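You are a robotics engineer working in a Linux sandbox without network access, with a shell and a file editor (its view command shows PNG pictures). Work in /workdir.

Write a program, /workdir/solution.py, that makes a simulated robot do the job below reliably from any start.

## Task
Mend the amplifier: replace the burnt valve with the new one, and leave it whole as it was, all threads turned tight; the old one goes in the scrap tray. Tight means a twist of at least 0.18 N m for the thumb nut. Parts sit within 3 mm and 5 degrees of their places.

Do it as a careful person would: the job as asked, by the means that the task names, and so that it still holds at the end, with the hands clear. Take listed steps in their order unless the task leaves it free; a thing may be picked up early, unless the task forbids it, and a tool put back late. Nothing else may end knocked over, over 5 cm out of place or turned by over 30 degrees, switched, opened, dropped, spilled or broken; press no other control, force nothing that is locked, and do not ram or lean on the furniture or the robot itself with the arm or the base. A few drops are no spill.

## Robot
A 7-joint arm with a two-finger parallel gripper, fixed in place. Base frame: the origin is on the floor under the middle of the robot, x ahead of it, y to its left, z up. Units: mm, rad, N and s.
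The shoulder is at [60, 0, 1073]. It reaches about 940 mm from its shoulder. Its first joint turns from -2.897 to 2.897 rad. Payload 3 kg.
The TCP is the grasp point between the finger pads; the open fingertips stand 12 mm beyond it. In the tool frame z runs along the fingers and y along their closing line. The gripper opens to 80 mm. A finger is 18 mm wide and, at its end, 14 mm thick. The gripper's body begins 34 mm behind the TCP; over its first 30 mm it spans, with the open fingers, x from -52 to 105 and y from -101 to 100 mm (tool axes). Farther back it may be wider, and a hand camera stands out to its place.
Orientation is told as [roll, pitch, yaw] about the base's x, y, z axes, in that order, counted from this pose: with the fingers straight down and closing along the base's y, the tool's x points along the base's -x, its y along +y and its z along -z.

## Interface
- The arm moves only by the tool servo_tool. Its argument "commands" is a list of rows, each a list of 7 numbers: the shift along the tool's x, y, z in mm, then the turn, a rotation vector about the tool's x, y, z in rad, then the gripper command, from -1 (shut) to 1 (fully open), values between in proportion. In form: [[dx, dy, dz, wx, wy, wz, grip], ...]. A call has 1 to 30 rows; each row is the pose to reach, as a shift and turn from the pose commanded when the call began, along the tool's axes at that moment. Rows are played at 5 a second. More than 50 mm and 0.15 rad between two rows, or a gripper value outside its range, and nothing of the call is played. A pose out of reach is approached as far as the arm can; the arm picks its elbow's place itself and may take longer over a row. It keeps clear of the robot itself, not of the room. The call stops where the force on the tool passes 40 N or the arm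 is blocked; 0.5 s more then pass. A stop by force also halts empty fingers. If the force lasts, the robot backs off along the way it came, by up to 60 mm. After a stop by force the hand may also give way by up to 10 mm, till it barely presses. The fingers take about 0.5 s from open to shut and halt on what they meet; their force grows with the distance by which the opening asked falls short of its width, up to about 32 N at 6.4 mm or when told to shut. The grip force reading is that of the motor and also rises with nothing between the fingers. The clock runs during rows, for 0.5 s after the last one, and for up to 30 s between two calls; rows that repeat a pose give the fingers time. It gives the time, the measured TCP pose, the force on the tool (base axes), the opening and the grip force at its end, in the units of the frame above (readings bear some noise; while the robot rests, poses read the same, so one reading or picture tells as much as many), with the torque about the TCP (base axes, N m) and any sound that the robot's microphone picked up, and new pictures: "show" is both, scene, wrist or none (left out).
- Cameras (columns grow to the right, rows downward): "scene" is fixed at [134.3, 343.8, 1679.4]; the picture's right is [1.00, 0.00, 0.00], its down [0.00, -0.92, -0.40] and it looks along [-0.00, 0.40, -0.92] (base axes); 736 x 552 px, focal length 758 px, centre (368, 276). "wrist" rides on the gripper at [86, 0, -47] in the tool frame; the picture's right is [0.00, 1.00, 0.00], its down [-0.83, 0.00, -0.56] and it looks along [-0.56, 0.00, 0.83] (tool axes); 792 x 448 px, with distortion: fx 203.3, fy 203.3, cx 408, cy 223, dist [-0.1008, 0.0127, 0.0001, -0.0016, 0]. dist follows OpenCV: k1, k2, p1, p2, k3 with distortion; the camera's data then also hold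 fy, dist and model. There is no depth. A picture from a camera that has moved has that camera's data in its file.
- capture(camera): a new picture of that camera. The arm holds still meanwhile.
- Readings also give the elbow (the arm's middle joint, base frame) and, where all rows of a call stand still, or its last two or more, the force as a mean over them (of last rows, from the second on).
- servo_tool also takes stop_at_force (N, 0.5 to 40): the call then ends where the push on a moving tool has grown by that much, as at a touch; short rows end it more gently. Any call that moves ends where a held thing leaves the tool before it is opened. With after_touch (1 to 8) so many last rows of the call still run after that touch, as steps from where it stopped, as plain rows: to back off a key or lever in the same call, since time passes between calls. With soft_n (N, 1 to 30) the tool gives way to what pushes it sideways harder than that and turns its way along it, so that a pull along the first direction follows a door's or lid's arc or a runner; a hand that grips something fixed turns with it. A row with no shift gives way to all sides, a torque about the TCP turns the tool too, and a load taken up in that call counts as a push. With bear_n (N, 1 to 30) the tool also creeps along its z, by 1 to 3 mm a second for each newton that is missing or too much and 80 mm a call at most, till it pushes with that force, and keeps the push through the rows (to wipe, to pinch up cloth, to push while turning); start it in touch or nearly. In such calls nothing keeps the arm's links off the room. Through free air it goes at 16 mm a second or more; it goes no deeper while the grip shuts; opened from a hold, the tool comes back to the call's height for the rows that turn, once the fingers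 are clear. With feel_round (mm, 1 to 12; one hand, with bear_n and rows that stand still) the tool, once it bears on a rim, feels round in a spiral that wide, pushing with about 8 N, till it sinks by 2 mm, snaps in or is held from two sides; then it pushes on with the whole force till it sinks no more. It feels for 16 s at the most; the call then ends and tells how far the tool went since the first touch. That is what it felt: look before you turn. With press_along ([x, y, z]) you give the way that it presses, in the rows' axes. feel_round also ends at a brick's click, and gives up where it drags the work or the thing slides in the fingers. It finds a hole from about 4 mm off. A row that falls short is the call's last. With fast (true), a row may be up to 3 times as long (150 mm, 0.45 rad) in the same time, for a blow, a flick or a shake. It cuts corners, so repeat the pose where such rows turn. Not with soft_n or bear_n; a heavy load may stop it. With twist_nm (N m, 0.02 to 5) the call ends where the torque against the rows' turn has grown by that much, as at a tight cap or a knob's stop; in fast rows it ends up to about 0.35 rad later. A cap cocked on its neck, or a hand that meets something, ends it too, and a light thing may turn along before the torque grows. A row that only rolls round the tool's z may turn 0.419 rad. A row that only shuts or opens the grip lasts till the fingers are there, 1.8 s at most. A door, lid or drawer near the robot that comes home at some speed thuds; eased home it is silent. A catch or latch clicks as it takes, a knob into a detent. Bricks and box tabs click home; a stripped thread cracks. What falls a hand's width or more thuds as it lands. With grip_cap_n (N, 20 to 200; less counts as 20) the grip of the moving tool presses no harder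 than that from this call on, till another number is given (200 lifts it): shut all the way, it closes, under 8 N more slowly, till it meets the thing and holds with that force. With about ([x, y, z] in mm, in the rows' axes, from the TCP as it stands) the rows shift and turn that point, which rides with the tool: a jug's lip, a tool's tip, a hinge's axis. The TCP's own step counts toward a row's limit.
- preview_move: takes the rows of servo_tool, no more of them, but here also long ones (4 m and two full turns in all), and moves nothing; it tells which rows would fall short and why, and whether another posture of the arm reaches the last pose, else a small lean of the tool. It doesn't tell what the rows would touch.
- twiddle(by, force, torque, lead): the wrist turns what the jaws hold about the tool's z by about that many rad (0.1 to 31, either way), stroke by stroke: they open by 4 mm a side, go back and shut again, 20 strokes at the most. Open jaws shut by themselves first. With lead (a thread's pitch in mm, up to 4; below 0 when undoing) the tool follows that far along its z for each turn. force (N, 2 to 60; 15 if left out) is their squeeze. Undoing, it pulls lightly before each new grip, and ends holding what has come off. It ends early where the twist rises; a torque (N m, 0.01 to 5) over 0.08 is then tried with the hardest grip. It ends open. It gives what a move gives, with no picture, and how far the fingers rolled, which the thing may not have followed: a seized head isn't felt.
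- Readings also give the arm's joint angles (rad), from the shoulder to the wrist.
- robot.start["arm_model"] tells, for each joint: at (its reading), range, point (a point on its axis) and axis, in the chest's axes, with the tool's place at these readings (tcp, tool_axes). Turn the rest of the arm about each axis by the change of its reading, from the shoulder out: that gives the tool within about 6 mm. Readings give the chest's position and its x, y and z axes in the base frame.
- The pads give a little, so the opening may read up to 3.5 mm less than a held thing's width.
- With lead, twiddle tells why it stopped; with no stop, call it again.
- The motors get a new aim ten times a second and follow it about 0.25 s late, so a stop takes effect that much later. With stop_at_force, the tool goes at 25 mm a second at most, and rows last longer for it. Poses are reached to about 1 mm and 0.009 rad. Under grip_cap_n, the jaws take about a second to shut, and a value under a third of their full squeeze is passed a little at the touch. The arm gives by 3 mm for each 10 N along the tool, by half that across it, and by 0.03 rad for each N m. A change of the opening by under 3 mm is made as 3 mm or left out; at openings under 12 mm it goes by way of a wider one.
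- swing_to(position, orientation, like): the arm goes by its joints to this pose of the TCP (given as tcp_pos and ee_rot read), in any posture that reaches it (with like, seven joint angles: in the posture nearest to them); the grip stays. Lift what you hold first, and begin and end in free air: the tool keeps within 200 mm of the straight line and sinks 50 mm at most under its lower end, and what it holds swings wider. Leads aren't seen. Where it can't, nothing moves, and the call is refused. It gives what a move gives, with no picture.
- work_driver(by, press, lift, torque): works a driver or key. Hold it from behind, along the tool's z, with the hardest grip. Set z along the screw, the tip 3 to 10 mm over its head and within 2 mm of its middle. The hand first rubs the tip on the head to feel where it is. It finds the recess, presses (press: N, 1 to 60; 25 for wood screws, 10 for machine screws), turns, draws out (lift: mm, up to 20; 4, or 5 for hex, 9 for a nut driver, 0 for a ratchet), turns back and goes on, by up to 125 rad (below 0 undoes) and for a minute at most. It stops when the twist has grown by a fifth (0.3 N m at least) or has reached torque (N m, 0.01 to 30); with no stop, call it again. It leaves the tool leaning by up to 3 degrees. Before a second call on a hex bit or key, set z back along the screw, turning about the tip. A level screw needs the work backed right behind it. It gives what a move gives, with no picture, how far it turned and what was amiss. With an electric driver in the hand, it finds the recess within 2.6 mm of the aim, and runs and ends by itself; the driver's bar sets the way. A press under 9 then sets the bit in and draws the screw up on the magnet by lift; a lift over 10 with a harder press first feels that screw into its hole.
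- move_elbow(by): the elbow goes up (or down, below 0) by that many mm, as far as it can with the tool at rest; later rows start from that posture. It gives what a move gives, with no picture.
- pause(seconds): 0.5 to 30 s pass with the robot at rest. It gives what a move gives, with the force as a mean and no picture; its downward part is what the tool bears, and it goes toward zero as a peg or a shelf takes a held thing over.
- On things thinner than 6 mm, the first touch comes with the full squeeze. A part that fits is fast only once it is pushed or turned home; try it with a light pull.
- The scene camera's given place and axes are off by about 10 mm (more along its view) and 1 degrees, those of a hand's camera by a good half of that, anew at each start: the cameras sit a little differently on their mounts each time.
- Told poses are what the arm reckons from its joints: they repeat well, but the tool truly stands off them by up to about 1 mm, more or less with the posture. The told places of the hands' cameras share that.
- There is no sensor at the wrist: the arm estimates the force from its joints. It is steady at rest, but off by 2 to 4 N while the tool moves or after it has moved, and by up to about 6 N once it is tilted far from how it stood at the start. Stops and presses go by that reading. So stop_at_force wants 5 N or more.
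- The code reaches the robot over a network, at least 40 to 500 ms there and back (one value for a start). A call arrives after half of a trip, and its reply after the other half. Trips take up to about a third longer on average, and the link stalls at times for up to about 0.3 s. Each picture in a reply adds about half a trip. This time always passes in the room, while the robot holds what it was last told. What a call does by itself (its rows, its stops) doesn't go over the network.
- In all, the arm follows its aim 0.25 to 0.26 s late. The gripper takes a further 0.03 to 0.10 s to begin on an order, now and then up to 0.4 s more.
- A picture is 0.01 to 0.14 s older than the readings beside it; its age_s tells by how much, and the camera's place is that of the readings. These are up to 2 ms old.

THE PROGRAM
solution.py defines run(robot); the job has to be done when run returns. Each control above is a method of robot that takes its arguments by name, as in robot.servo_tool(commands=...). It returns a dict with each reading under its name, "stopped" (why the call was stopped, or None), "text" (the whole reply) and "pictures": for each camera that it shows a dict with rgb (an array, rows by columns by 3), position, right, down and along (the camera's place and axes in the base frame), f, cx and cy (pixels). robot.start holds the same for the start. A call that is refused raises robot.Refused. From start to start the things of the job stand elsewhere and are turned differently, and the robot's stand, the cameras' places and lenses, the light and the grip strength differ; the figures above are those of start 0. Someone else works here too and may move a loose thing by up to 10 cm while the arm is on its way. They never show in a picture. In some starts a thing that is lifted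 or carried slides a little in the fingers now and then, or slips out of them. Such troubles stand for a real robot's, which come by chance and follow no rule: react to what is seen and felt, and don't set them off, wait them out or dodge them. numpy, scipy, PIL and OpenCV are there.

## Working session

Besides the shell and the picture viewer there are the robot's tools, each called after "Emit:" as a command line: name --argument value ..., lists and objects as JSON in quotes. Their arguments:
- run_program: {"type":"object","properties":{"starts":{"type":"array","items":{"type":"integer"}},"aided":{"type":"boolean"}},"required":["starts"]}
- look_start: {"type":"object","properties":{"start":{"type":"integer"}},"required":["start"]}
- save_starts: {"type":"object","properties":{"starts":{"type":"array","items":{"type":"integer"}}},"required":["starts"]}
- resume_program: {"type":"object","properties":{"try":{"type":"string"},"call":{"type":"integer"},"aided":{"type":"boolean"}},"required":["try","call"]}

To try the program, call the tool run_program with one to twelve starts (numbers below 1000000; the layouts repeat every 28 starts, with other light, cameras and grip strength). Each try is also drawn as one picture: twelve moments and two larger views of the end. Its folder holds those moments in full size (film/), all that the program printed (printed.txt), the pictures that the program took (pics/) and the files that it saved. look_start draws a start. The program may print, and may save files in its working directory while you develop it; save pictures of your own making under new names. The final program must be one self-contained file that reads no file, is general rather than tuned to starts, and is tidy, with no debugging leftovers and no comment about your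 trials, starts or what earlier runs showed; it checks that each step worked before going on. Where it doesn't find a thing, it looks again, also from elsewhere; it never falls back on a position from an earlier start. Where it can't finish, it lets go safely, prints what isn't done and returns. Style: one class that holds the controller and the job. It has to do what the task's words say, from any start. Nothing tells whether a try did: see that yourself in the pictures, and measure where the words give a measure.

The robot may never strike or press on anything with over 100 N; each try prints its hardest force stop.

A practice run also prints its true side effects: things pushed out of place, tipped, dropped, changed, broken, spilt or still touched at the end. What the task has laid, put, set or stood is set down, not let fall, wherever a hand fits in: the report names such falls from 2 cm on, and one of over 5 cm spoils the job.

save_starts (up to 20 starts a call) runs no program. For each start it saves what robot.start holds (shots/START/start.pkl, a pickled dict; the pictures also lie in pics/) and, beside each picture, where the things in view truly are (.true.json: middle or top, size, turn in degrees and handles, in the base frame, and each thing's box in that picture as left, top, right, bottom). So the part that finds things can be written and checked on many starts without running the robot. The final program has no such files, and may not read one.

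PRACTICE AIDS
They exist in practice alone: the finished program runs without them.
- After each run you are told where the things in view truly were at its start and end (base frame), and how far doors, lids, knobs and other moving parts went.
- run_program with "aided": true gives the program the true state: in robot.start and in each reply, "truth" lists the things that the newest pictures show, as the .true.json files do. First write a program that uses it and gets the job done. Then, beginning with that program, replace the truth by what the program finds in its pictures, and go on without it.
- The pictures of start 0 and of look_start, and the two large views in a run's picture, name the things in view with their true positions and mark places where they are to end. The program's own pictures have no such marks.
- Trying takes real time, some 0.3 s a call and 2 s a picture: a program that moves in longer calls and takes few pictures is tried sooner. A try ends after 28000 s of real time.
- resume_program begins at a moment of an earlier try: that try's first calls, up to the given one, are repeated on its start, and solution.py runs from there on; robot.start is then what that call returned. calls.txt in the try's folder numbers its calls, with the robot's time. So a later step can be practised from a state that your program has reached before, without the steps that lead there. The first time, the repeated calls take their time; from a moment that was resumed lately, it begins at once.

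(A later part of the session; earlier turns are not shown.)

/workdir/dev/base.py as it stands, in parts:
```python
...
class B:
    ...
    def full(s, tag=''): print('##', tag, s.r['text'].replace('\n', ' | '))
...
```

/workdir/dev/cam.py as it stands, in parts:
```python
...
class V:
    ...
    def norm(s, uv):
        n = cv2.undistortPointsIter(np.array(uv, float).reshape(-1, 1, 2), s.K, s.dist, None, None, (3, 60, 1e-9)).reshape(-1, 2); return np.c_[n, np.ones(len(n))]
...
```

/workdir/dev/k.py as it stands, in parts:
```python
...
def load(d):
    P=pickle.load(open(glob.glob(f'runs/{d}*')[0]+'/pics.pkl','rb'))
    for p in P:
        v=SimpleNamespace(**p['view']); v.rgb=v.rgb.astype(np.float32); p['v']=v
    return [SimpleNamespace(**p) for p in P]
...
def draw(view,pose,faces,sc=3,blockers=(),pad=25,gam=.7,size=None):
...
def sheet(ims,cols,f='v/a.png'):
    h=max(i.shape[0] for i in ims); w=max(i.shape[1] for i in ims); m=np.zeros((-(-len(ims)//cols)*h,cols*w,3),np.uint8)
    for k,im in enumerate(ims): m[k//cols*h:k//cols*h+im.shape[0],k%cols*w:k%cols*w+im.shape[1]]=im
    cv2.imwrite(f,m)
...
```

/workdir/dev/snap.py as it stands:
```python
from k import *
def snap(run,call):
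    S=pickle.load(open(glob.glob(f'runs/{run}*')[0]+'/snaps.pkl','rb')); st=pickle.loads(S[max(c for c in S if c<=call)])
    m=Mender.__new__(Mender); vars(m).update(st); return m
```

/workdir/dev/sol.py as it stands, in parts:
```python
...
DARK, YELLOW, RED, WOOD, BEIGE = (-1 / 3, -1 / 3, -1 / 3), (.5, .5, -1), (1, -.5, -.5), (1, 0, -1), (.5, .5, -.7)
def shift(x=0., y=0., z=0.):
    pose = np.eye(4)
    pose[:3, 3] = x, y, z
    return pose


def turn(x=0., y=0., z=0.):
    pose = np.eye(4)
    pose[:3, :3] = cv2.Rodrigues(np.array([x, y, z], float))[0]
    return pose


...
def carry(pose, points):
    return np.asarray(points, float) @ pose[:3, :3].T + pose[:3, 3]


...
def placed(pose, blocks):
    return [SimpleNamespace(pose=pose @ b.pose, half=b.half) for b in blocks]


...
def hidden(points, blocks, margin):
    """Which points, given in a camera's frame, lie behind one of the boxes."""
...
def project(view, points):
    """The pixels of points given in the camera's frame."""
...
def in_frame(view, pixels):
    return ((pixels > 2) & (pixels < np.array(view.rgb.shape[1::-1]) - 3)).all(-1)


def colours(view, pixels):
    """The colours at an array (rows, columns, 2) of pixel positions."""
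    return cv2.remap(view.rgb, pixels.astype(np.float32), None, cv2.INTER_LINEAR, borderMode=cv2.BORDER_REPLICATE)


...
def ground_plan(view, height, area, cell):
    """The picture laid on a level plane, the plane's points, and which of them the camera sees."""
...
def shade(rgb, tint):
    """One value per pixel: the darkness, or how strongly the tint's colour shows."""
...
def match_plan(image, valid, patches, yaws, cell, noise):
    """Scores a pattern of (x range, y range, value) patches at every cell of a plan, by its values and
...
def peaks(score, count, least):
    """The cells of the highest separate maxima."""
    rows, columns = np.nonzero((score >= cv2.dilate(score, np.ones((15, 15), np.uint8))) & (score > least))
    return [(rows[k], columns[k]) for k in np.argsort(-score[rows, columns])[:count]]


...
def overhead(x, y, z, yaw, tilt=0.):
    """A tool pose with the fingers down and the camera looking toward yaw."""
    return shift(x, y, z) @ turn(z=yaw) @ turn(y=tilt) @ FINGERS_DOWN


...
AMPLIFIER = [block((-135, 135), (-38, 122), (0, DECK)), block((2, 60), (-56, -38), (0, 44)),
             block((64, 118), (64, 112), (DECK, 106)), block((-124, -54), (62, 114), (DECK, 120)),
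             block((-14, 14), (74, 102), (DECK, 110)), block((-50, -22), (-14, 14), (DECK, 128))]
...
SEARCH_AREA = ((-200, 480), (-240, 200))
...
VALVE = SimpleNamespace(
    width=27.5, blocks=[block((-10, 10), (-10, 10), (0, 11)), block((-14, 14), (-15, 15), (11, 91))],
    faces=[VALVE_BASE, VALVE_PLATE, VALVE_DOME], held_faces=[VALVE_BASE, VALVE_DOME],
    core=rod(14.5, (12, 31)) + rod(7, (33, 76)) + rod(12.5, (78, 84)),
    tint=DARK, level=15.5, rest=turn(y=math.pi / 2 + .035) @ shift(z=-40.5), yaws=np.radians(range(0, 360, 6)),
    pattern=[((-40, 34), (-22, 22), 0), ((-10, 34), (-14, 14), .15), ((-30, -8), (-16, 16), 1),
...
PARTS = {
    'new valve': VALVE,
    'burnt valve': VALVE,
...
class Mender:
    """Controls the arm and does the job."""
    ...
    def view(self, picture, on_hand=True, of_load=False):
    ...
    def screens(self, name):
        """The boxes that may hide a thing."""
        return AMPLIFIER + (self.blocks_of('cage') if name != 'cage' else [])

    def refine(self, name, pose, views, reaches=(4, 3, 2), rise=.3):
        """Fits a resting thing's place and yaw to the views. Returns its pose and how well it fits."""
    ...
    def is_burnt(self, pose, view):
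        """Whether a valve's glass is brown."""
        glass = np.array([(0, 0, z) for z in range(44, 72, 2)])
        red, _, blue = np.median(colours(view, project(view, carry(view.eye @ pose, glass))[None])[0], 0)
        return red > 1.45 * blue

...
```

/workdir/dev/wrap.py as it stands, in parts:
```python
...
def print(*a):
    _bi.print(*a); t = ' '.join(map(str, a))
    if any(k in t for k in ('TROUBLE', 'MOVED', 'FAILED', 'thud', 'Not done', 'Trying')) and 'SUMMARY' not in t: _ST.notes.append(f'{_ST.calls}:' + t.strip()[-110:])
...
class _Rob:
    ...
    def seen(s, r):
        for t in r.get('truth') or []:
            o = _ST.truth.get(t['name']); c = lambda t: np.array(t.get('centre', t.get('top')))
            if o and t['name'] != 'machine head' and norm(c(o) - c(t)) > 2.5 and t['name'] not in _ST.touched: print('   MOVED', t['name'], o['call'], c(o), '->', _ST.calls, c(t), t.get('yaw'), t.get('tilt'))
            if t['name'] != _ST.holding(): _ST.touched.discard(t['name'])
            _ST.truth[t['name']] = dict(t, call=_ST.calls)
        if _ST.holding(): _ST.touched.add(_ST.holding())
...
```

```bash
cd /workdir
for s in 51 47 40; do echo == $s; cut -c1-200 runs/023_start$s/printed.txt | grep -E "new valve|TROUBLE|holder|tray" | head -24; done; python - <<'EOF'
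import sys; sys.path.insert(0,'dev')
from k import *
ims=[]
for s in (51,47):
    P=load(f'023_start{s}'); n=0
    for p in P:
        if p.call>=18 and 'new valve' in p.truth and not p.held and n<8:
            t=p.truth['new valve']; c=carry(inv(p.frame),t['centre'])
            px=project(p.v,carry(p.v.eye,[c]))[0].astype(int)
            if not in_frame(p.v,px) or norm(carry(p.v.eye,c))>330: continue
            n+=1
            im=np.pad(p.v.rgb,((80,80),(80,80),(0,0)))[px[1]:px[1]+160,px[0]:px[0]+160,::-1].astype(np.uint8)
            im=cv2.resize(im,None,fx=2,fy=2,interpolation=cv2.INTER_CUBIC); cv2.putText(im,f"{s} {p.call} {p.stack[-2]}",(3,14),0,.5,(0,0,255),1); ims.append(im)
sheet(ims,4)
EOF
```

```text
== 51
   20 spot new valve None
   20 spot tray [320.8,119.3,0.2] err [3.2,0.1,-0.2] tilt None vs 0.0
   20 spot holder [273.4,-22.5,0.0] err [1.7,0.4,-0.4] tilt 0 vs 0.0
   76 spot new valve None
   76 spot tray [320.8,119.2,0.2] err [3.2,0.0,-0.3] tilt None vs 0.0
   76 spot holder [273.2,-21.7,0.0] err [1.4,1.1,-0.4] tilt 0 vs 0.0
93 t355 > lay_in_tray []
93 t355 > locate ['tray']
   100 spot tray [319.7,118.1,1.1] err [2.1,-1.0,0.6] tilt None vs 0.0
   105 confirm tray share 0.76 err [1.8,-0.8,0.4] tilt None vs 0.0
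110 t382 > locate ['new valve']
   115 spot new valve [264.3,48.9,16.9] err [1.7,0.0,-0.1] tilt 92 vs 92.0
   119 spot new valve None
   121 spot new valve [264.7,48.7,16.9] err [2.0,-0.4,-0.1] tilt 92 vs 92.0
   125 spot new valve None
   127 spot new valve [264.8,49.6,16.9] err [1.5,-0.4,-0.2] tilt 92 vs 92.0
   131 spot new valve None
   133 spot new valve [264.0,49.5,16.9] err [1.1,0.1,-0.2] tilt 92 vs 92.0
   137 spot new valve None
   139 spot new valve None
TROUBLE the new valve was not found
   145 spot new valve None
   145 spot tray [321.1,119.0,0.2] err [3.5,-0.2,-0.3] tilt None vs 0.0
   145 spot holder [273.5,-21.1,0.1] err [1.7,1.8,-0.4] tilt 0 vs 0.0
== 47
   20 spot new valve None
   20 spot tray [255.8,47.0,0.2] err [2.7,-0.5,-2.1] tilt None vs 0.0
   20 spot holder [287.3,-102.3,0.3] err [1.4,0.1,-2.0] tilt 0 vs 0.0
   82 spot new valve None
   82 spot tray [255.8,47.1,0.2] err [2.6,-0.4,-2.1] tilt None vs 0.0
   82 spot holder [287.4,-102.5,0.3] err [1.5,-0.0,-2.0] tilt 0 vs 0.0
100 t338 > lay_in_tray []
100 t338 > locate ['tray']
   107 spot tray [255.0,46.8,1.1] err [1.8,-0.7,-1.2] tilt None vs 0.0
   110 confirm tray share 0.77 err [1.7,-0.4,-1.7] tilt None vs 0.0
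115 t361 > locate ['new valve']
   120 spot new valve [227.0,43.3,16.9] err [-65.8,153.2,-2.0] tilt 92 vs 92.0
   126 spot new valve None
   128 spot new valve None
   130 spot new valve None
   133 spot new valve None
   136 spot new valve None
TROUBLE the new valve was not found
   142 spot new valve None
   142 spot tray [255.7,47.2,0.2] err [2.5,-0.3,-2.1] tilt None vs 0.0
   142 spot holder [287.3,-102.4,0.3] err [1.3,0.0,-2.0] tilt 0 vs 0.0
142 t425 > locate ['new valve']
   146 spot new valve None
   150 spot new valve None
== 40
   19 spot new valve [-51.7,-118.6,16.9] err [0.3,-2.5,-2.0] tilt 92 vs 92.0
   19 spot tray [255.8,46.5,0.2] err [0.6,-2.6,-2.1] tilt None vs 0.0
   19 spot holder [219.9,-98.4,0.3] err [-0.4,-2.6,-2.1] tilt 0 vs 0.0
   76 spot new valve [-51.7,-118.8,16.9] err [0.3,-2.9,-2.0] tilt 92 vs 92.0
   76 spot tray [255.8,46.4,0.2] err [0.7,-2.7,-2.1] tilt None vs 0.0
   76 spot holder [219.9,-98.7,0.3] err [-0.3,-2.9,-2.1] tilt 0 vs 0.0
90 t372 > lay_in_tray []
90 t372 > locate ['tray']
   97 spot tray [254.8,46.1,1.1] err [-0.4,-3.0,-1.3] tilt None vs 0.0
   101 confirm tray share 0.75 err [-0.4,-2.6,-1.5] tilt None vs 0.0
107 t405 > locate ['new valve']
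   113 spot new valve [-51.4,-118.9,16.8] err [0.3,-2.6,-2.2] tilt 92 vs 92.0
   113 spot new valve [-51.4,-118.9,16.8] err [0.3,-2.6,-2.2] tilt 92 vs 92.0
   113 spot tray None
   113 spot holder [222.0,-98.2,-0.2] err [1.8,-2.4,-2.6] tilt 0 vs 0.0
TROUBLE the fingers have no room round the new valve
   119 spot new valve [-51.6,-118.6,16.9] err [0.4,-2.7,-2.0] tilt 92 vs 92.0
   119 spot tray [256.1,46.6,0.3] err [0.9,-2.5,-2.1] tilt None vs 0.0
   119 spot holder [220.1,-98.5,0.3] err [-0.1,-2.7,-2.1] tilt 0 vs 0.0
119 t443 > locate ['new valve']
   123 spot new valve [-51.2,-118.8,16.8] err [0.5,-2.6,-2.2] tilt 92 vs 92.0
   123 spot new valve [-51.2,-118.8,16.8] err [0.5,-2.6,-2.2] tilt 92 vs 92.0
   123 spot tray None
   123 spot holder [221.5,-98.1,-0.2] err [1.2,-2.3,-2.6] tilt 0 vs 0.0
```

View /workdir/v/a.png

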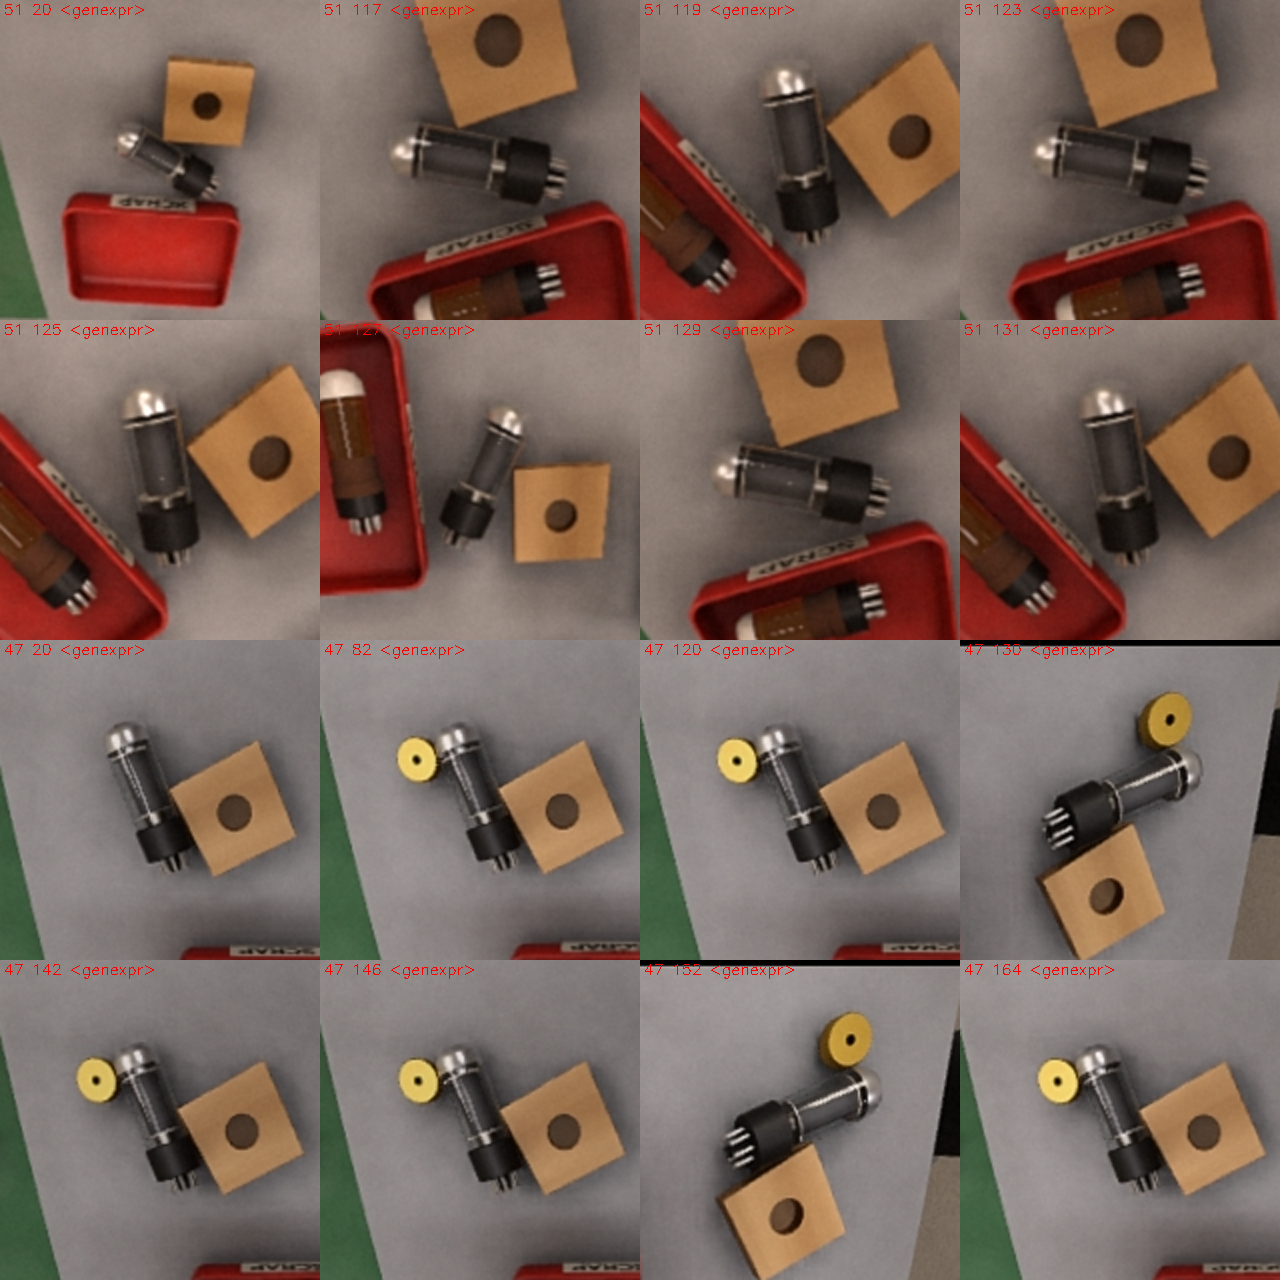

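```bash
cd /workdir && cat > /tmp/t.py <<'EOF'
import sys; sys.path.insert(0,'dev')
from snap import *
for s,calls in ((51,(20,117,119,123,127)),(47,(20,82,130,152))):
    P=load(f'023_start{s}'); m=snap(f'023_start{s}',115)
    for p in P:
        if p.call in calls:
            if p.call==20: p.v.eye=inv(p.v.told@m.mount)@m.frame
            t=p.truth['new valve']; c=carry(inv(m.frame),t['centre']); part=VALVE
            rgb,points,valid=ground_plan(p.v,part.level,SEARCH_AREA,2)
            score,yaws=match_plan(shade(rgb,DARK),valid,part.pattern,part.yaws,2,.08)
            print(s,p.call,c[:2])
            for cell in peaks(score,4,.2):
                pose,share=m.refine('new valve',shift(*points[cell])@turn(z=yaws[cell])@part.rest,[p.v],(4,3,2))
                glass = np.array([(0, 0, z) for z in range(44, 72, 2)])
                col=np.median(colours(p.v, project(p.v, carry(p.v.eye @ pose, glass))[None])[0], 0)
                print('    ',points[cell][:2],round(score[cell],2),round(math.degrees(yaws[cell])),round(share,2),col)
EOF
python /tmp/t.py
```

```text
51 20 [300.71  24.14]
     [-62. 136.] 0.58 150 0.0 [36.26 31.73 27.62]
     [ 62. -48.] 0.56 0 0.18 [113.68 100.73  94.52]
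     [ 24. -46.] 0.55 174 0.0 [71.45 62.61 57.27]
     [290.  14.] 0.54 330 0.49 [58.79 46.19 36.23]
51 117 [300.71  24.14]
     [296.  26.] 0.56 324 0.52 [65.69 57.61 54.55]
     [326. 104.] 0.54 0 0.53 [70.55 37.07 13.99]
     [382.  98.] 0.53 78 0.32 [61.88  5.84  3.09]
     [362.  86.] 0.52 180 0.31 [55.73  9.2   5.26]
51 119 [300.71  24.14]
     [296.  26.] 0.57 324 0.51 [67.92 59.2  55.18]
     [322. 104.] 0.54 0 0.47 [75.52 40.72 18.8 ]
     [-136.    8.] 0.5 0 0.0 [32.05 12.46  7.13]
     [264.  48.] 0.49 150 0.3 [116.3  103.77  99.03]
51 123 [300.71  24.14]
     [296.  26.] 0.56 324 0.48 [66.06 58.55 54.75]
     [326. 104.] 0.53 0 0.5 [72.38 37.58 13.74]
     [264.  48.] 0.51 150 0.26 [103.99  91.92  87.53]
     [382.  98.] 0.51 78 0.38 [61.57  6.22  3.64]
51 127 [300.71  24.14]
     [-170.   84.] 0.65 0 0.0 [15.95 12.87 11.27]
     [296.  28.] 0.62 324 0.6 [75.66 66.95 63.12]
     [322. 102.] 0.59 0 0.5 [104.8   71.66  53.14]
     [268.  52.] 0.53 138 0.41 [98.59 86.84 82.71]
47 20 [ 339.67 -109.4 ]
     [ 334. -104.] 0.61 276 0.43 [35.38 32.61 32.28]
     [-60. 134.] 0.55 150 0.0 [35.33 33.77 31.45]
     [ 62. -48.] 0.54 0 0.24 [108.36 103.72 105.09]
     [ 24. -46.] 0.53 174 0.0 [55.51 51.94 51.5 ]
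47 82 [ 338.26 -109.4 ]
     [ 334. -104.] 0.6 276 0.47 [36.72 34.34 33.36]
     [-58. 134.] 0.57 150 0.0 [45.41 42.31 39.77]
     [-18.  34.] 0.55 138 0.0 [37.54 21.8  14.05]
     [ 62. -48.] 0.54 354 0.31 [114.05 108.72 108.87]
47 130 [ 338.26 -109.4 ]
     [256.  42.] 0.59 0 0.63 [71.3  39.74 16.77]
     [-170.   92.] 0.58 0 0.0 [6.05 4.18 3.9 ]
     [-146. -200.] 0.57 210 0.0 [22.02 18.54 17.32]
     [-172. -214.] 0.56 24 0.0 [20.59 17.38 15.87]
47 152 [ 338.26 -109.4 ]
     [256.  42.] 0.61 0 0.64 [76.72 43.46 18.69]
     [-170.   92.] 0.58 0 0.0 [8.22 6.54 4.62]
     [-146. -200.] 0.55 210 0.0 [20.22 18.45 17.35]
     [-168. -212.] 0.55 24 0.0 [19.87 18.79 18.02]
```

```bash
cd /workdir && cat > dev/vdata.py <<'EOF'
from snap import *
import os
def dataset():
    out=[]
    for d in sorted(glob.glob('runs/0[2-9]*_start*'))+sorted(glob.glob('runs/017_*')):
        if not os.path.exists(d+'/pics.pkl') or not os.path.exists(d+'/snaps.pkl'): continue
        P=load(d[5:])
        if len(P)<10: continue
        M,A=P[-1].mount,P[-1].frame
        for p in P:
            if not p.v.hand or p.held=='new valve' or p.call<12: continue
            p.v.eye=inv(p.v.told@M)@A; p.frame=A; p.run=d[5:]
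            out.append(p)
    return out
if __name__=='__main__':
    D=dataset(); print(len(D)); seen=set()
    for p in D:
        t=p.truth.get('new valve')
        if t and t['tilt']>80 and 'new valve' in p.where and p.run not in seen:
            seen.add(p.run); w=p.where['new valve']; z=(p.frame@w)[:3,2]
            print(p.run,t['yaw'],round(math.degrees(math.atan2(z[1],z[0]))),{k:v for k,v in t.items() if k not in('name','box','centre','yaw')})
EOF
python dev/vdata.py
```

```text
558
020_start0 -27.0 -112 {'size': [32.0, 32.0, 91.0], 'tilt': 92, 'foot_top_z': [733.0, 778.0], 'call': 20}
020_start19 164.0 -116 {'size': [32.0, 32.0, 91.0], 'tilt': 92, 'foot_top_z': [735.0, 776.0], 'call': 23}
020_start22 113.0 -158 {'size': [32.0, 32.0, 91.0], 'tilt': 92, 'foot_top_z': [731.0, 779.0], 'call': 23}
020_start5 161.0 81 {'size': [32.0, 32.0, 91.0], 'tilt': 92, 'foot_top_z': [735.0, 776.0], 'call': 24}
023_start29 44.0 124 {'size': [32.0, 32.0, 91.0], 'tilt': 92, 'foot_top_z': [735.0, 776.0], 'call': 23}
023_start30 173.0 87 {'size': [32.0, 32.0, 91.0], 'tilt': 92, 'foot_top_z': [732.0, 779.0], 'call': 23}
023_start37 155.0 -125 {'size': [32.0, 32.0, 91.0], 'tilt': 92, 'foot_top_z': [735.0, 776.0], 'call': 23}
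023_start40 -28.0 -97 {'size': [32.0, 32.0, 91.0], 'tilt': 92, 'foot_top_z': [736.0, 775.0], 'call': 22}
023_start41 149.0 62 {'size': [32.0, 32.0, 91.0], 'tilt': 92, 'foot_top_z': [731.0, 779.0], 'call': 23}
023_start45 133.0 46 {'size': [32.0, 32.0, 91.0], 'tilt': 92, 'foot_top_z': [732.0, 779.0], 'call': 23}
023_start46 65.0 143 {'size': [32.0, 32.0, 91.0], 'tilt': 92, 'foot_top_z': [734.0, 776.0], 'call': 23}
023_start47 163.0 -117 {'size': [32.0, 32.0, 91.0], 'tilt': 92, 'foot_top_z': [735.0, 776.0], 'call': 166}
023_start50 113.0 -158 {'size': [32.0, 32.0, 91.0], 'tilt': 92, 'foot_top_z': [731.0, 779.0], 'call': 23}
023_start52 177.0 97 {'size': [32.0, 32.0, 91.0], 'tilt': 92, 'foot_top_z': [735.0, 776.0], 'call': 24}
023_start55 -64.0 -4 {'size': [32.0, 32.0, 91.0], 'tilt': 92, 'foot_top_z': [737.0, 774.0], 'call': 25}
```

```bash
cd /workdir && cat >> dev/vdata.py <<'EOF'
def labelled(name='new valve'):
    D=dataset(); poses={}
    for p in D:
        if name in p.where and abs(p.where[name][2,2])<.3: poses.setdefault(p.run,[]).append(p.where[name])
    if name=='new valve':
        for p in D:
            if p.run=='023_start51' and p.call==127:
                m=snap(p.run,115); poses[p.run]=[m.refine(name,shift(296,27,15.5)@turn(z=np.radians(324))@VALVE.rest,[p.v])[0]]
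    for p in D:
        t=p.truth.get(name); p.true=None; p.lying=bool(t and t['tilt']>80); p.inview=bool(t)
        if p.lying:
            c=carry(inv(p.frame),t['centre'])
            for w in poses.get(p.run,[]):
                if norm((carry(w,[0,0,45.5])-c)[:2])<5: p.true=w
    return D
EOF
cat > /tmp/t.py <<'EOF'
import sys; sys.path.insert(0,'dev')
from vdata import *
D=labelled(); T=[]; ims=[]
u,v=np.meshgrid(np.arange(-15,106,.5),np.arange(-30,30.1,.5))
byrun={}
for p in D:
    if p.true is None: continue
    w=p.true; z=w[:3,2]; y=np.cross([0,0,1],z); y/=norm(y)
    pts=w[:3,3]+u[...,None]*z+v[...,None]*y
    seen=carry(p.v.eye,pts.reshape(-1,3)); px=project(p.v,seen)
    if not in_frame(p.v,px).all() or hidden(seen,p.v.hand,3).any() or hidden(carry(p.v.eye,[w[:3,3]]),placed(p.v.eye,AMPLIFIER),0).any(): continue
    eye=inv(p.v.eye)[:3,3]-carry(w,[0,0,45]); ang=math.degrees(math.acos(eye[2]/norm(eye)))
    if ang>40: continue
    rgb=colours(p.v,px.reshape(*u.shape,2)); g=np.log(rgb.mean(-1)+8); g-=np.median(np.r_[g[:8].ravel(),g[-8:].ravel()])
    T.append(g); byrun.setdefault(p.run,[]).append(rgb)
print(len(T))
mean=np.median(T,0); sd=np.std(T,0)
f=lambda a:cv2.cvtColor(np.clip(a,0,255).astype(np.uint8),cv2.COLOR_GRAY2BGR)
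ims=[f(150*np.exp(mean)),f(sd*400)]+[np.clip(r[0][...,::-1]*1.3,0,255).astype(np.uint8) for r in byrun.values()]+[np.clip(r[-1][...,::-1]*1.3,0,255).astype(np.uint8) for r in byrun.values()]
sheet(ims,5)
print(np.round(mean[40:81].mean(0)[::4],1)); print(np.round(mean[:,(u[0]>42)&(u[0]<70)].mean(1)[::4],1)); print(np.round(mean[:,(u[0]>14)&(u[0]<28)].mean(1)[::4],1))
EOF
python /tmp/t.py | tail -n 8
```

```text
170
[ 0.   0.   0.  -0.  -0.  -0.  -0.1 -0.1 -0.2 -0.4 -0.4 -0.5 -0.7 -1.  -1.1 -1.1 -1.2 -1.2 -1.2 -1.2 -1.2 -1.2 -1.2 -1.1 -0.9 -0.7 -0.4 -0.4 -0.6 -0.7 -0.6
 -0.6 -0.6 -0.6 -0.6 -0.6 -0.6 -0.6 -0.6 -0.6 -0.6 -0.6 -0.7 -0.7 -0.5 -0.3 -0.3 -0.1 -0.   0.  -0.  -0.  -0.1 -0.1 -0.1 -0.1 -0.  -0.   0.   0.   0. ]
[ 0.   0.  -0.  -0.1 -0.1 -0.2 -0.2 -0.3 -0.4 -0.5 -0.6 -0.9 -0.8 -0.7 -0.5 -0.5 -0.5 -0.6 -0.7 -0.7 -0.6 -0.4 -0.3 -0.3 -0.2 -0.2 -0.1 -0.1 -0.1 -0.  -0. ]
[-0.  -0.  -0.  -0.1 -0.1 -0.2 -0.3 -0.8 -1.5 -1.5 -1.5 -1.3 -1.2 -1.  -0.9 -0.9 -1.  -1.1 -1.2 -1.4 -1.5 -1.6 -1.5 -0.7 -0.3 -0.2 -0.2 -0.1 -0.1 -0.1 -0. ]
```

View /workdir/v/a.png

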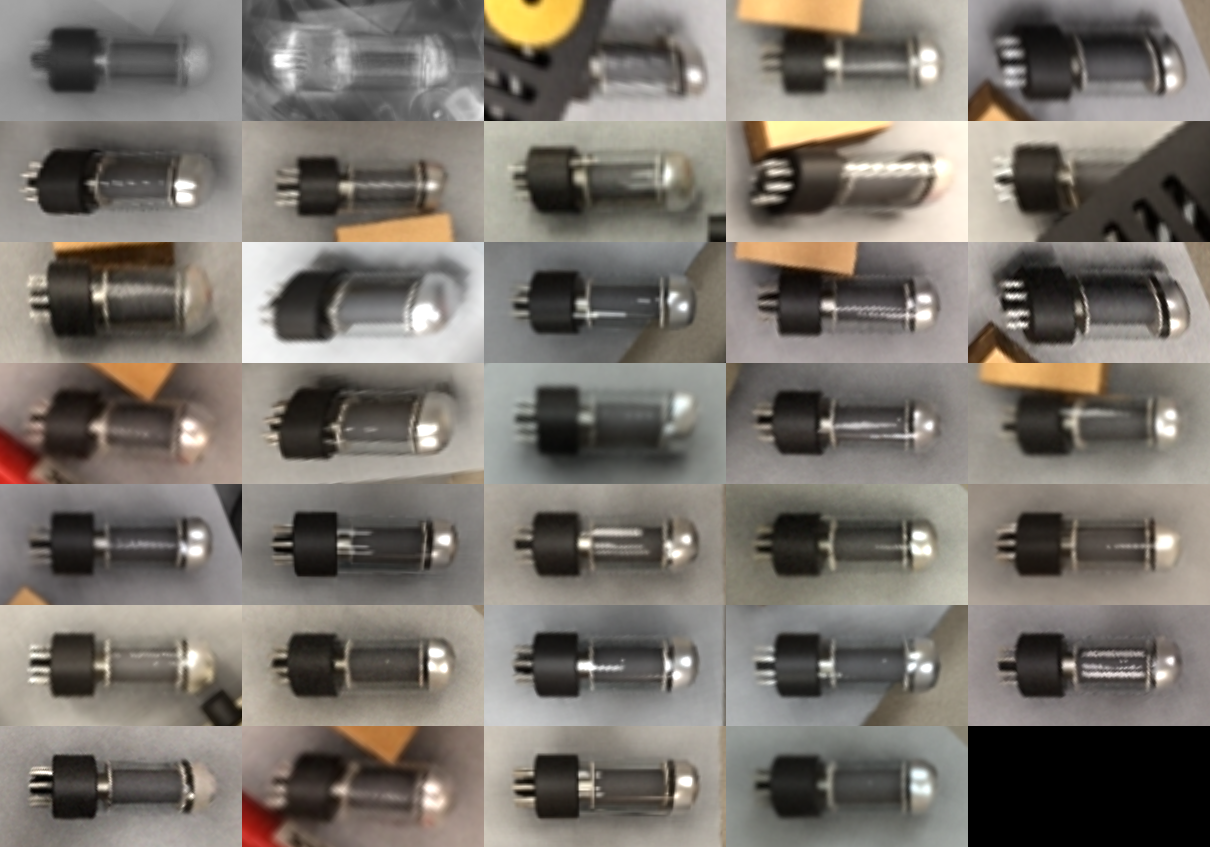

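```bash
cd /workdir && cat > dev/veval.py <<'EOF'
import os; os.environ['OMP_NUM_THREADS']='1'; os.environ['OPENBLAS_NUM_THREADS']='1'
from vdata import *
import sol, multiprocessing as mp
cv2.setNumThreads(1)
PAT={'old':VALVE.pattern,
 'new':[((-44,56),(-23,23),0),((-38,-29),(-9,9),.45),((-10,35),(-13.5,13.5),.25),((-30,-8),(-16,16),1),((-8,36),(-10,10),.55),((-7,-1),(-6,6),.3),((38,50),(-11,11),-.05)]}
D=labelled()
def likeness(pose,view,pat):
    seen=view.eye@pose; side=np.cross(seen[:3,2],carry(seen,[0,0,45])); side/=norm(side)
    u,v=np.mgrid[-44:56:2.,-22:23:2.]; val=np.full(u.shape,np.nan)
    for (x0,x1),(y0,y1),k in pat: val[(u>=x0)&(u<=x1)&(v>=y0)&(v<=y1)]=k
    pts=seen[:3,3]+(u[...,None]+40.5)*seen[:3,2]+v[...,None]*side
    px=project(view,pts.reshape(-1,3)).reshape(*u.shape,2); g=shade(colours(view,px),DARK); g=g.clip(np.percentile(g,20))
    ok=np.isfinite(val); return np.corrcoef(g[ok],val[ok])[0,1]*g.std()/math.hypot(g.std(),.1)
def one(i):
    p=D[i]; m=Mender.__new__(Mender); m.where=p.where; m.frame=p.frame; view=p.v; out={}
    rgb,points,valid=ground_plan(view,VALVE.level,SEARCH_AREA,2)
    scr=placed(view.eye,m.screens('new valve'))
    valid&=~hidden(carry(view.eye,points.reshape(-1,3)),scr,0).reshape(valid.shape)
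    if valid.sum()<200: return None
    vis=False
    if p.true is not None:
        q=carry(view.eye@p.true,[[0,0,5],[0,0,45],[0,0,85]]); vis=in_frame(view,project(view,q)).all() and not hidden(q,scr+view.hand,3).any()
    elif p.lying: return None
    for k,pat in PAT.items():
        score,yaws=match_plan(shade(rgb,DARK),valid,pat,VALVE.yaws,2,.08); c=[]
        for cell in peaks(score,5,.3):
            pose,share=m.refine('new valve',shift(*points[cell])@turn(z=yaws[cell])@VALVE.rest,[view],(4,3,2))
            good=p.true is not None and norm(carry(pose,[[0,0,0],[0,0,90]])-carry(p.true,[[0,0,0],[0,0,90]]),axis=1).max()<12
            c.append((good,bool(m.is_burnt(pose,view)),float(score[cell]),share,likeness(pose,view,PAT['new']),*points[cell][:2]))
        out[k]=c
    return i,p.run,p.call,vis,out
if __name__=='__main__':
    R=[r for r in mp.Pool(2).map(one,range(0,len(D),int(sys.argv[1]))) if r]; pickle.dump(R,open('/tmp/veval.pkl','wb'))
EOF
cat > dev/vrep.py <<'EOF'
import pickle,numpy as np
np.set_printoptions(precision=2,suppress=True,linewidth=160)
R=pickle.load(open('/tmp/veval.pkl','rb'))
for k in R[0][4]:
  for nm,f in (('score',lambda c:c[2]),('share',lambda c:c[3]),('s*s',lambda c:c[2]*c[3]),('like',lambda c:c[4]),('like*share^.5',lambda c:c[4]*c[3]**.5)):
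    T=[max([f(c) for c in r[4][k] if c[0] and not c[1]]+[0]) for r in R if r[3]]
    F=[max([f(c) for c in r[4][k] if not c[0] and not c[1]]+[0]) for r in R]
    print(k,nm,len(T),'true',np.percentile(T,[2,5,10,25,50]),'false',np.percentile(F,[50,90,95,98,100]))
EOF
time python dev/veval.py 2 && python dev/vrep.py
```

```text
old score 135 true [0.   0.   0.   0.   0.48] false [0.51 0.58 0.61 0.65 0.7 ]
old share 135 true [0.   0.   0.   0.   0.25] false [0.35 0.5  0.54 0.61 0.9 ]
old s*s 135 true [0.   0.   0.   0.   0.13] false [0.17 0.27 0.3  0.33 0.56]
old like 135 true [0.   0.   0.   0.   0.52] false [0.52 0.68 0.71 0.75 0.77]
old like*share^.5 135 true [0.   0.   0.   0.   0.33] false [0.27 0.43 0.48 0.52 0.7 ]
new score 135 true [0.   0.   0.   0.   0.53] false [0.46 0.55 0.58 0.62 0.66]
new share 135 true [0.   0.   0.   0.   0.41] false [0.33 0.48 0.52 0.66 0.85]
new s*s 135 true [0.   0.   0.   0.   0.23] false [0.14 0.25 0.28 0.35 0.51]
new like 135 true [0.   0.   0.   0.   0.66] false [0.5  0.68 0.71 0.74 0.77]
new like*share^.5 135 true [0.   0.   0.   0.   0.45] false [0.24 0.44 0.48 0.51 0.7 ]
real	8m54.632s
user	16m51.750s
sys	0m25.136s
```

```bash
cd /workdir && cat > /tmp/t.py <<'EOF'
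import sys; sys.path.insert(0,'dev')
from vdata import *
D=labelled(); R=pickle.load(open('/tmp/veval.pkl','rb'))
rows=[]
for i,run,call,vis,out in R:
    p=D[i]
    if vis:
        eye=inv(p.v.eye)[:3,3]-carry(p.true,[0,0,45]); ang=math.degrees(math.acos(eye[2]/norm(eye)))
        g=lambda k:max([c[2:5] for c in out[k] if c[0] and not c[1]]+[(0,0,0)])
        rows.append((ang,norm(eye),*g('old'),*g('new'),run,call))
rows.sort()
for r in rows:
    if r[0]<42 and (r[5]*r[6]<.35 or r[2]*r[3]<.3): print(np.array(r[:8]),r[8:])
print(sum(r[0]<42 for r in rows))
F=[(c[2]*c[3],*c[2:],run,call) for i,run,call,vis,out in R for c in out['new'] if not c[0] and not c[1]]
F.sort(reverse=True)
for f in F[:25]: print(np.array(f[:6]),f[6:],D[[r[0] for r in R if r[1:3]==f[6:]][0]].stack[-4:])
EOF
python /tmp/t.py | tail -n 70
```

```text
[ 12.21 295.01   0.     0.     0.     0.56   0.81   0.71] ('023_start47', 142)
[ 12.23 295.25   0.     0.     0.     0.55   0.77   0.7 ] ('023_start47', 146)
[ 12.27 216.59   0.64   0.46   0.73   0.57   0.73   0.72] ('023_start45', 121)
[ 12.29 221.03   0.55   0.49   0.72   0.54   0.65   0.73] ('023_start51', 163)
[ 12.38 221.61   0.55   0.52   0.73   0.53   0.55   0.73] ('023_start51', 155)
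[ 12.42 221.25   0.54   0.51   0.72   0.52   0.61   0.73] ('023_start51', 125)
[ 12.46 221.06   0.55   0.52   0.72   0.53   0.51   0.73] ('023_start51', 117)
[ 12.54 271.16   0.     0.     0.     0.     0.     0.  ] ('023_start29', 20)
[ 12.7  221.56   0.56   0.5    0.72   0.55   0.52   0.72] ('023_start51', 129)
[ 12.82 221.25   0.55   0.5    0.72   0.54   0.51   0.72] ('023_start51', 183)
[ 13.34 199.28   0.     0.     0.     0.     0.     0.  ] ('023_start29', 110)
[ 14.03 209.57   0.63   0.55   0.75   0.57   0.41   0.73] ('020_start0', 105)
[ 14.99 290.26   0.62   0.73   0.7    0.     0.     0.  ] ('023_start41', 45)
[ 15.02 293.71   0.62   0.56   0.72   0.     0.     0.  ] ('023_start41', 20)
[ 24.13 293.91   0.     0.     0.     0.48   0.65   0.64] ('023_start47', 152)
[ 24.14 294.34   0.     0.     0.     0.49   0.67   0.64] ('023_start47', 130)
[ 25.3  239.62   0.63   0.48   0.75   0.63   0.55   0.74] ('023_start30', 57)
[ 27.77 310.41   0.     0.     0.     0.54   0.41   0.66] ('023_start37', 96)
[ 32.46 189.05   0.6    0.43   0.68   0.54   0.43   0.68] ('020_start0', 57)
[ 32.5  332.61   0.     0.     0.     0.     0.     0.  ] ('023_start41', 152)
[ 34.63 343.31   0.6    0.83   0.7    0.53   0.49   0.64] ('020_start5', 21)
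[ 35.31 343.84   0.67   0.48   0.64   0.61   0.45   0.64] ('023_start41', 95)
[ 36.1  300.78   0.     0.     0.     0.57   0.38   0.74] ('023_start45', 23)
[ 36.22 209.67   0.     0.     0.     0.57   0.3    0.71] ('020_start5', 56)
[ 36.26 148.71   0.54   0.25   0.71   0.     0.     0.  ] ('023_start45', 127)
[ 36.35 363.99   0.57   0.5    0.71   0.     0.     0.  ] ('023_start52', 13)
[ 36.77 354.33   0.     0.     0.     0.     0.     0.  ] ('020_start0', 17)
[ 37.47 132.33   0.     0.     0.     0.55   0.3    0.71] ('023_start29', 131)
[ 37.71 144.74   0.58   0.56   0.68   0.     0.     0.  ] ('020_start5', 107)
[ 38.86 364.83   0.     0.     0.     0.     0.     0.  ] ('020_start22', 18)
[ 38.86 126.25   0.     0.     0.     0.     0.     0.  ] ('023_start52', 112)
[ 38.87 131.3    0.     0.     0.     0.     0.     0.  ] ('023_start41', 136)
[ 39.06 377.68   0.     0.     0.     0.     0.     0.  ] ('023_start55', 16)
[ 39.23 375.36   0.52   0.53   0.72   0.54   0.37   0.75] ('023_start55', 76)
[ 39.3  377.19   0.55   0.77   0.59   0.     0.     0.  ] ('020_start5', 16)
[ 39.7  223.49   0.51   0.35   0.56   0.     0.     0.  ] ('023_start55', 61)
[ 39.78 369.6    0.     0.     0.     0.6    0.38   0.68] ('023_start45', 18)
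[ 39.91 385.76   0.     0.     0.     0.     0.     0.  ] ('023_start45', 12)
[ 39.93 370.31   0.     0.     0.     0.54   0.41   0.73] ('023_start55', 21)
[ 39.98 371.44   0.     0.     0.     0.     0.     0.  ] ('023_start46', 18)
[ 40.17 377.89   0.     0.     0.     0.     0.     0.  ] ('023_start46', 71)
[ 40.52 377.61   0.     0.     0.     0.62   0.78   0.65] ('023_start45', 82)
[ 40.54 363.5    0.66   0.44   0.75   0.69   0.44   0.75] ('023_start45', 108)
[ 41.92 134.85   0.51   0.39   0.65   0.45   0.53   0.66] ('023_start30', 121)
90
[  0.51   0.63   0.81   0.77 270.   -78.  ] ('023_start29', 74) ['scrap_valve', 'survey', '<genexpr>', 'look_from']
[  0.48   0.61   0.78   0.76 270.   -78.  ] ('023_start29', 20) ['find_amplifier', 'calibrate', '<genexpr>', 'look_from']
[   0.47    0.57    0.82    0.53  110.   -114.  ] ('020_start5', 16) ['find_amplifier', 'calibrate', '<genexpr>', 'look_from']
[  0.44   0.59   0.75   0.56 286.   -82.  ] ('023_start29', 15) ['find_amplifier', 'calibrate', '<genexpr>', 'look_from']
[   0.38    0.45    0.85    0.24   80.   -112.  ] ('020_start0', 13) ['find_amplifier', 'calibrate', '<genexpr>', 'look_from']
[  0.37   0.57   0.65   0.74 270.   -78.  ] ('023_start29', 110) ['locate', 'look_at', '<genexpr>', 'look_from']
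[  0.33   0.48   0.68   0.63 272.   -76.  ] ('023_start29', 97) ['locate', 'look_at', '<genexpr>', 'look_from']
[   0.33    0.65    0.5     0.71  242.   -176.  ] ('023_start46', 18) ['find_amplifier', 'calibrate', '<genexpr>', 'look_from']
[  0.32   0.55   0.59   0.72 272.    44.  ] ('023_start47', 247) ['recover', 'survey', '<genexpr>', 'look_from']
[  0.31   0.5    0.61   0.52 276.    44.  ] ('023_start47', 251) ['locate', 'look_at', '<genexpr>', 'look_from']
[  0.3    0.51   0.58   0.54 122.   -96.  ] ('023_start41', 152) ['recover', 'survey', '<genexpr>', 'look_from']
[  0.29   0.55   0.53   0.52 284.    40.  ] ('023_start51', 151) ['locate', 'guesses', '<genexpr>', 'look_from']
[  0.28   0.55   0.51   0.69 288.    38.  ] ('023_start51', 143) ['recover', 'survey', '<genexpr>', 'look_from']
[   0.28    0.66    0.43    0.77  240.   -174.  ] ('023_start46', 12) ['find_amplifier', 'calibrate', '<genexpr>', 'look_from']
[   0.28    0.5     0.57    0.51  342.   -114.  ] ('023_start47', 15) ['find_amplifier', 'calibrate', '<genexpr>', 'look_from']
[   0.28    0.57    0.49    0.75   98.   -106.  ] ('020_start5', 70) ['locate', 'look_at', '<genexpr>', 'look_from']
[  0.28   0.58   0.49   0.67 288.    38.  ] ('023_start51', 113) ['locate', 'guesses', '<genexpr>', 'look_from']
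[   0.28    0.66    0.43    0.73  242.   -176.  ] ('023_start46', 71) ['scrap_valve', 'survey', '<genexpr>', 'look_from']
[  0.28   0.54   0.51   0.55 284.    40.  ] ('023_start51', 121) ['locate', 'guesses', '<genexpr>', 'look_from']
[  0.28   0.57   0.49   0.68 288.    38.  ] ('023_start51', 147) ['locate', 'guesses', '<genexpr>', 'look_from']
[   0.27    0.58    0.47    0.71  238.   -152.  ] ('020_start22', 18) ['find_amplifier', 'calibrate', '<genexpr>', 'look_from']
[   0.27    0.47    0.58    0.58  250.   -122.  ] ('023_start50', 15) ['find_amplifier', 'calibrate', '<genexpr>', 'look_from']
[   0.26    0.6     0.43    0.6    44.   -130.  ] ('023_start55', 16) ['find_amplifier', 'calibrate', '<genexpr>', 'look_from']
[  0.25   0.54   0.47   0.71 224.    14.  ] ('023_start45', 12) ['find_amplifier', 'calibrate', '<genexpr>', 'look_from']
[   0.25    0.63    0.4     0.57   46.   -128.  ] ('023_start55', 39) ['mend', 'remove_nut', 'unscrew_nut', 'measure_load']
```

```bash
cd /workdir && cat > /tmp/t.py <<'EOF'
import sys; sys.path.insert(0,'dev')
from veval import *
ims=[]
for run,call in (('023_start29',110),('023_start41',45),('023_start47',142),('023_start51',117),('023_start52',112),('023_start46',71),('023_start46',18),('020_start0',105)):
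    p=[q for q in D if q.run==run and q.call==call][0]; m=Mender.__new__(Mender); m.where=p.where; view=p.v
    ims.append(draw(view,view.eye@p.true,VALVE.faces,size=300)); cv2.putText(ims[-1],f'{run} {call} label',(3,14),0,.45,(0,0,255),1)
    rgb,points,valid=ground_plan(view,VALVE.level,SEARCH_AREA,2)
    valid&=norm(points[...,:2]-carry(p.true,[0,0,45])[:2],axis=2)<80
    for k,pat in PAT.items():
        score,yaws=match_plan(shade(rgb,DARK),valid,pat,VALVE.yaws,2,.08); cell=peaks(score,1,.1)[0]
        g=shift(*points[cell])@turn(z=yaws[cell])@VALVE.rest
        pose,share=m.refine('new valve',g,[view],(4,3,2))
        if k=='new': ims.append(draw(view,view.eye@g,VALVE.faces,size=300))
        ims.append(draw(view,view.eye@pose,VALVE.faces,size=300)); cv2.putText(ims[-1],f'{k} {score[cell]:.2f} {share:.2f}',(3,14),0,.45,(0,0,255),1)
sheet(ims[:16],4); sheet(ims[16:],4,'v/b.png')
EOF
python /tmp/t.py | tail -n 3
```

```text
(no output)
```

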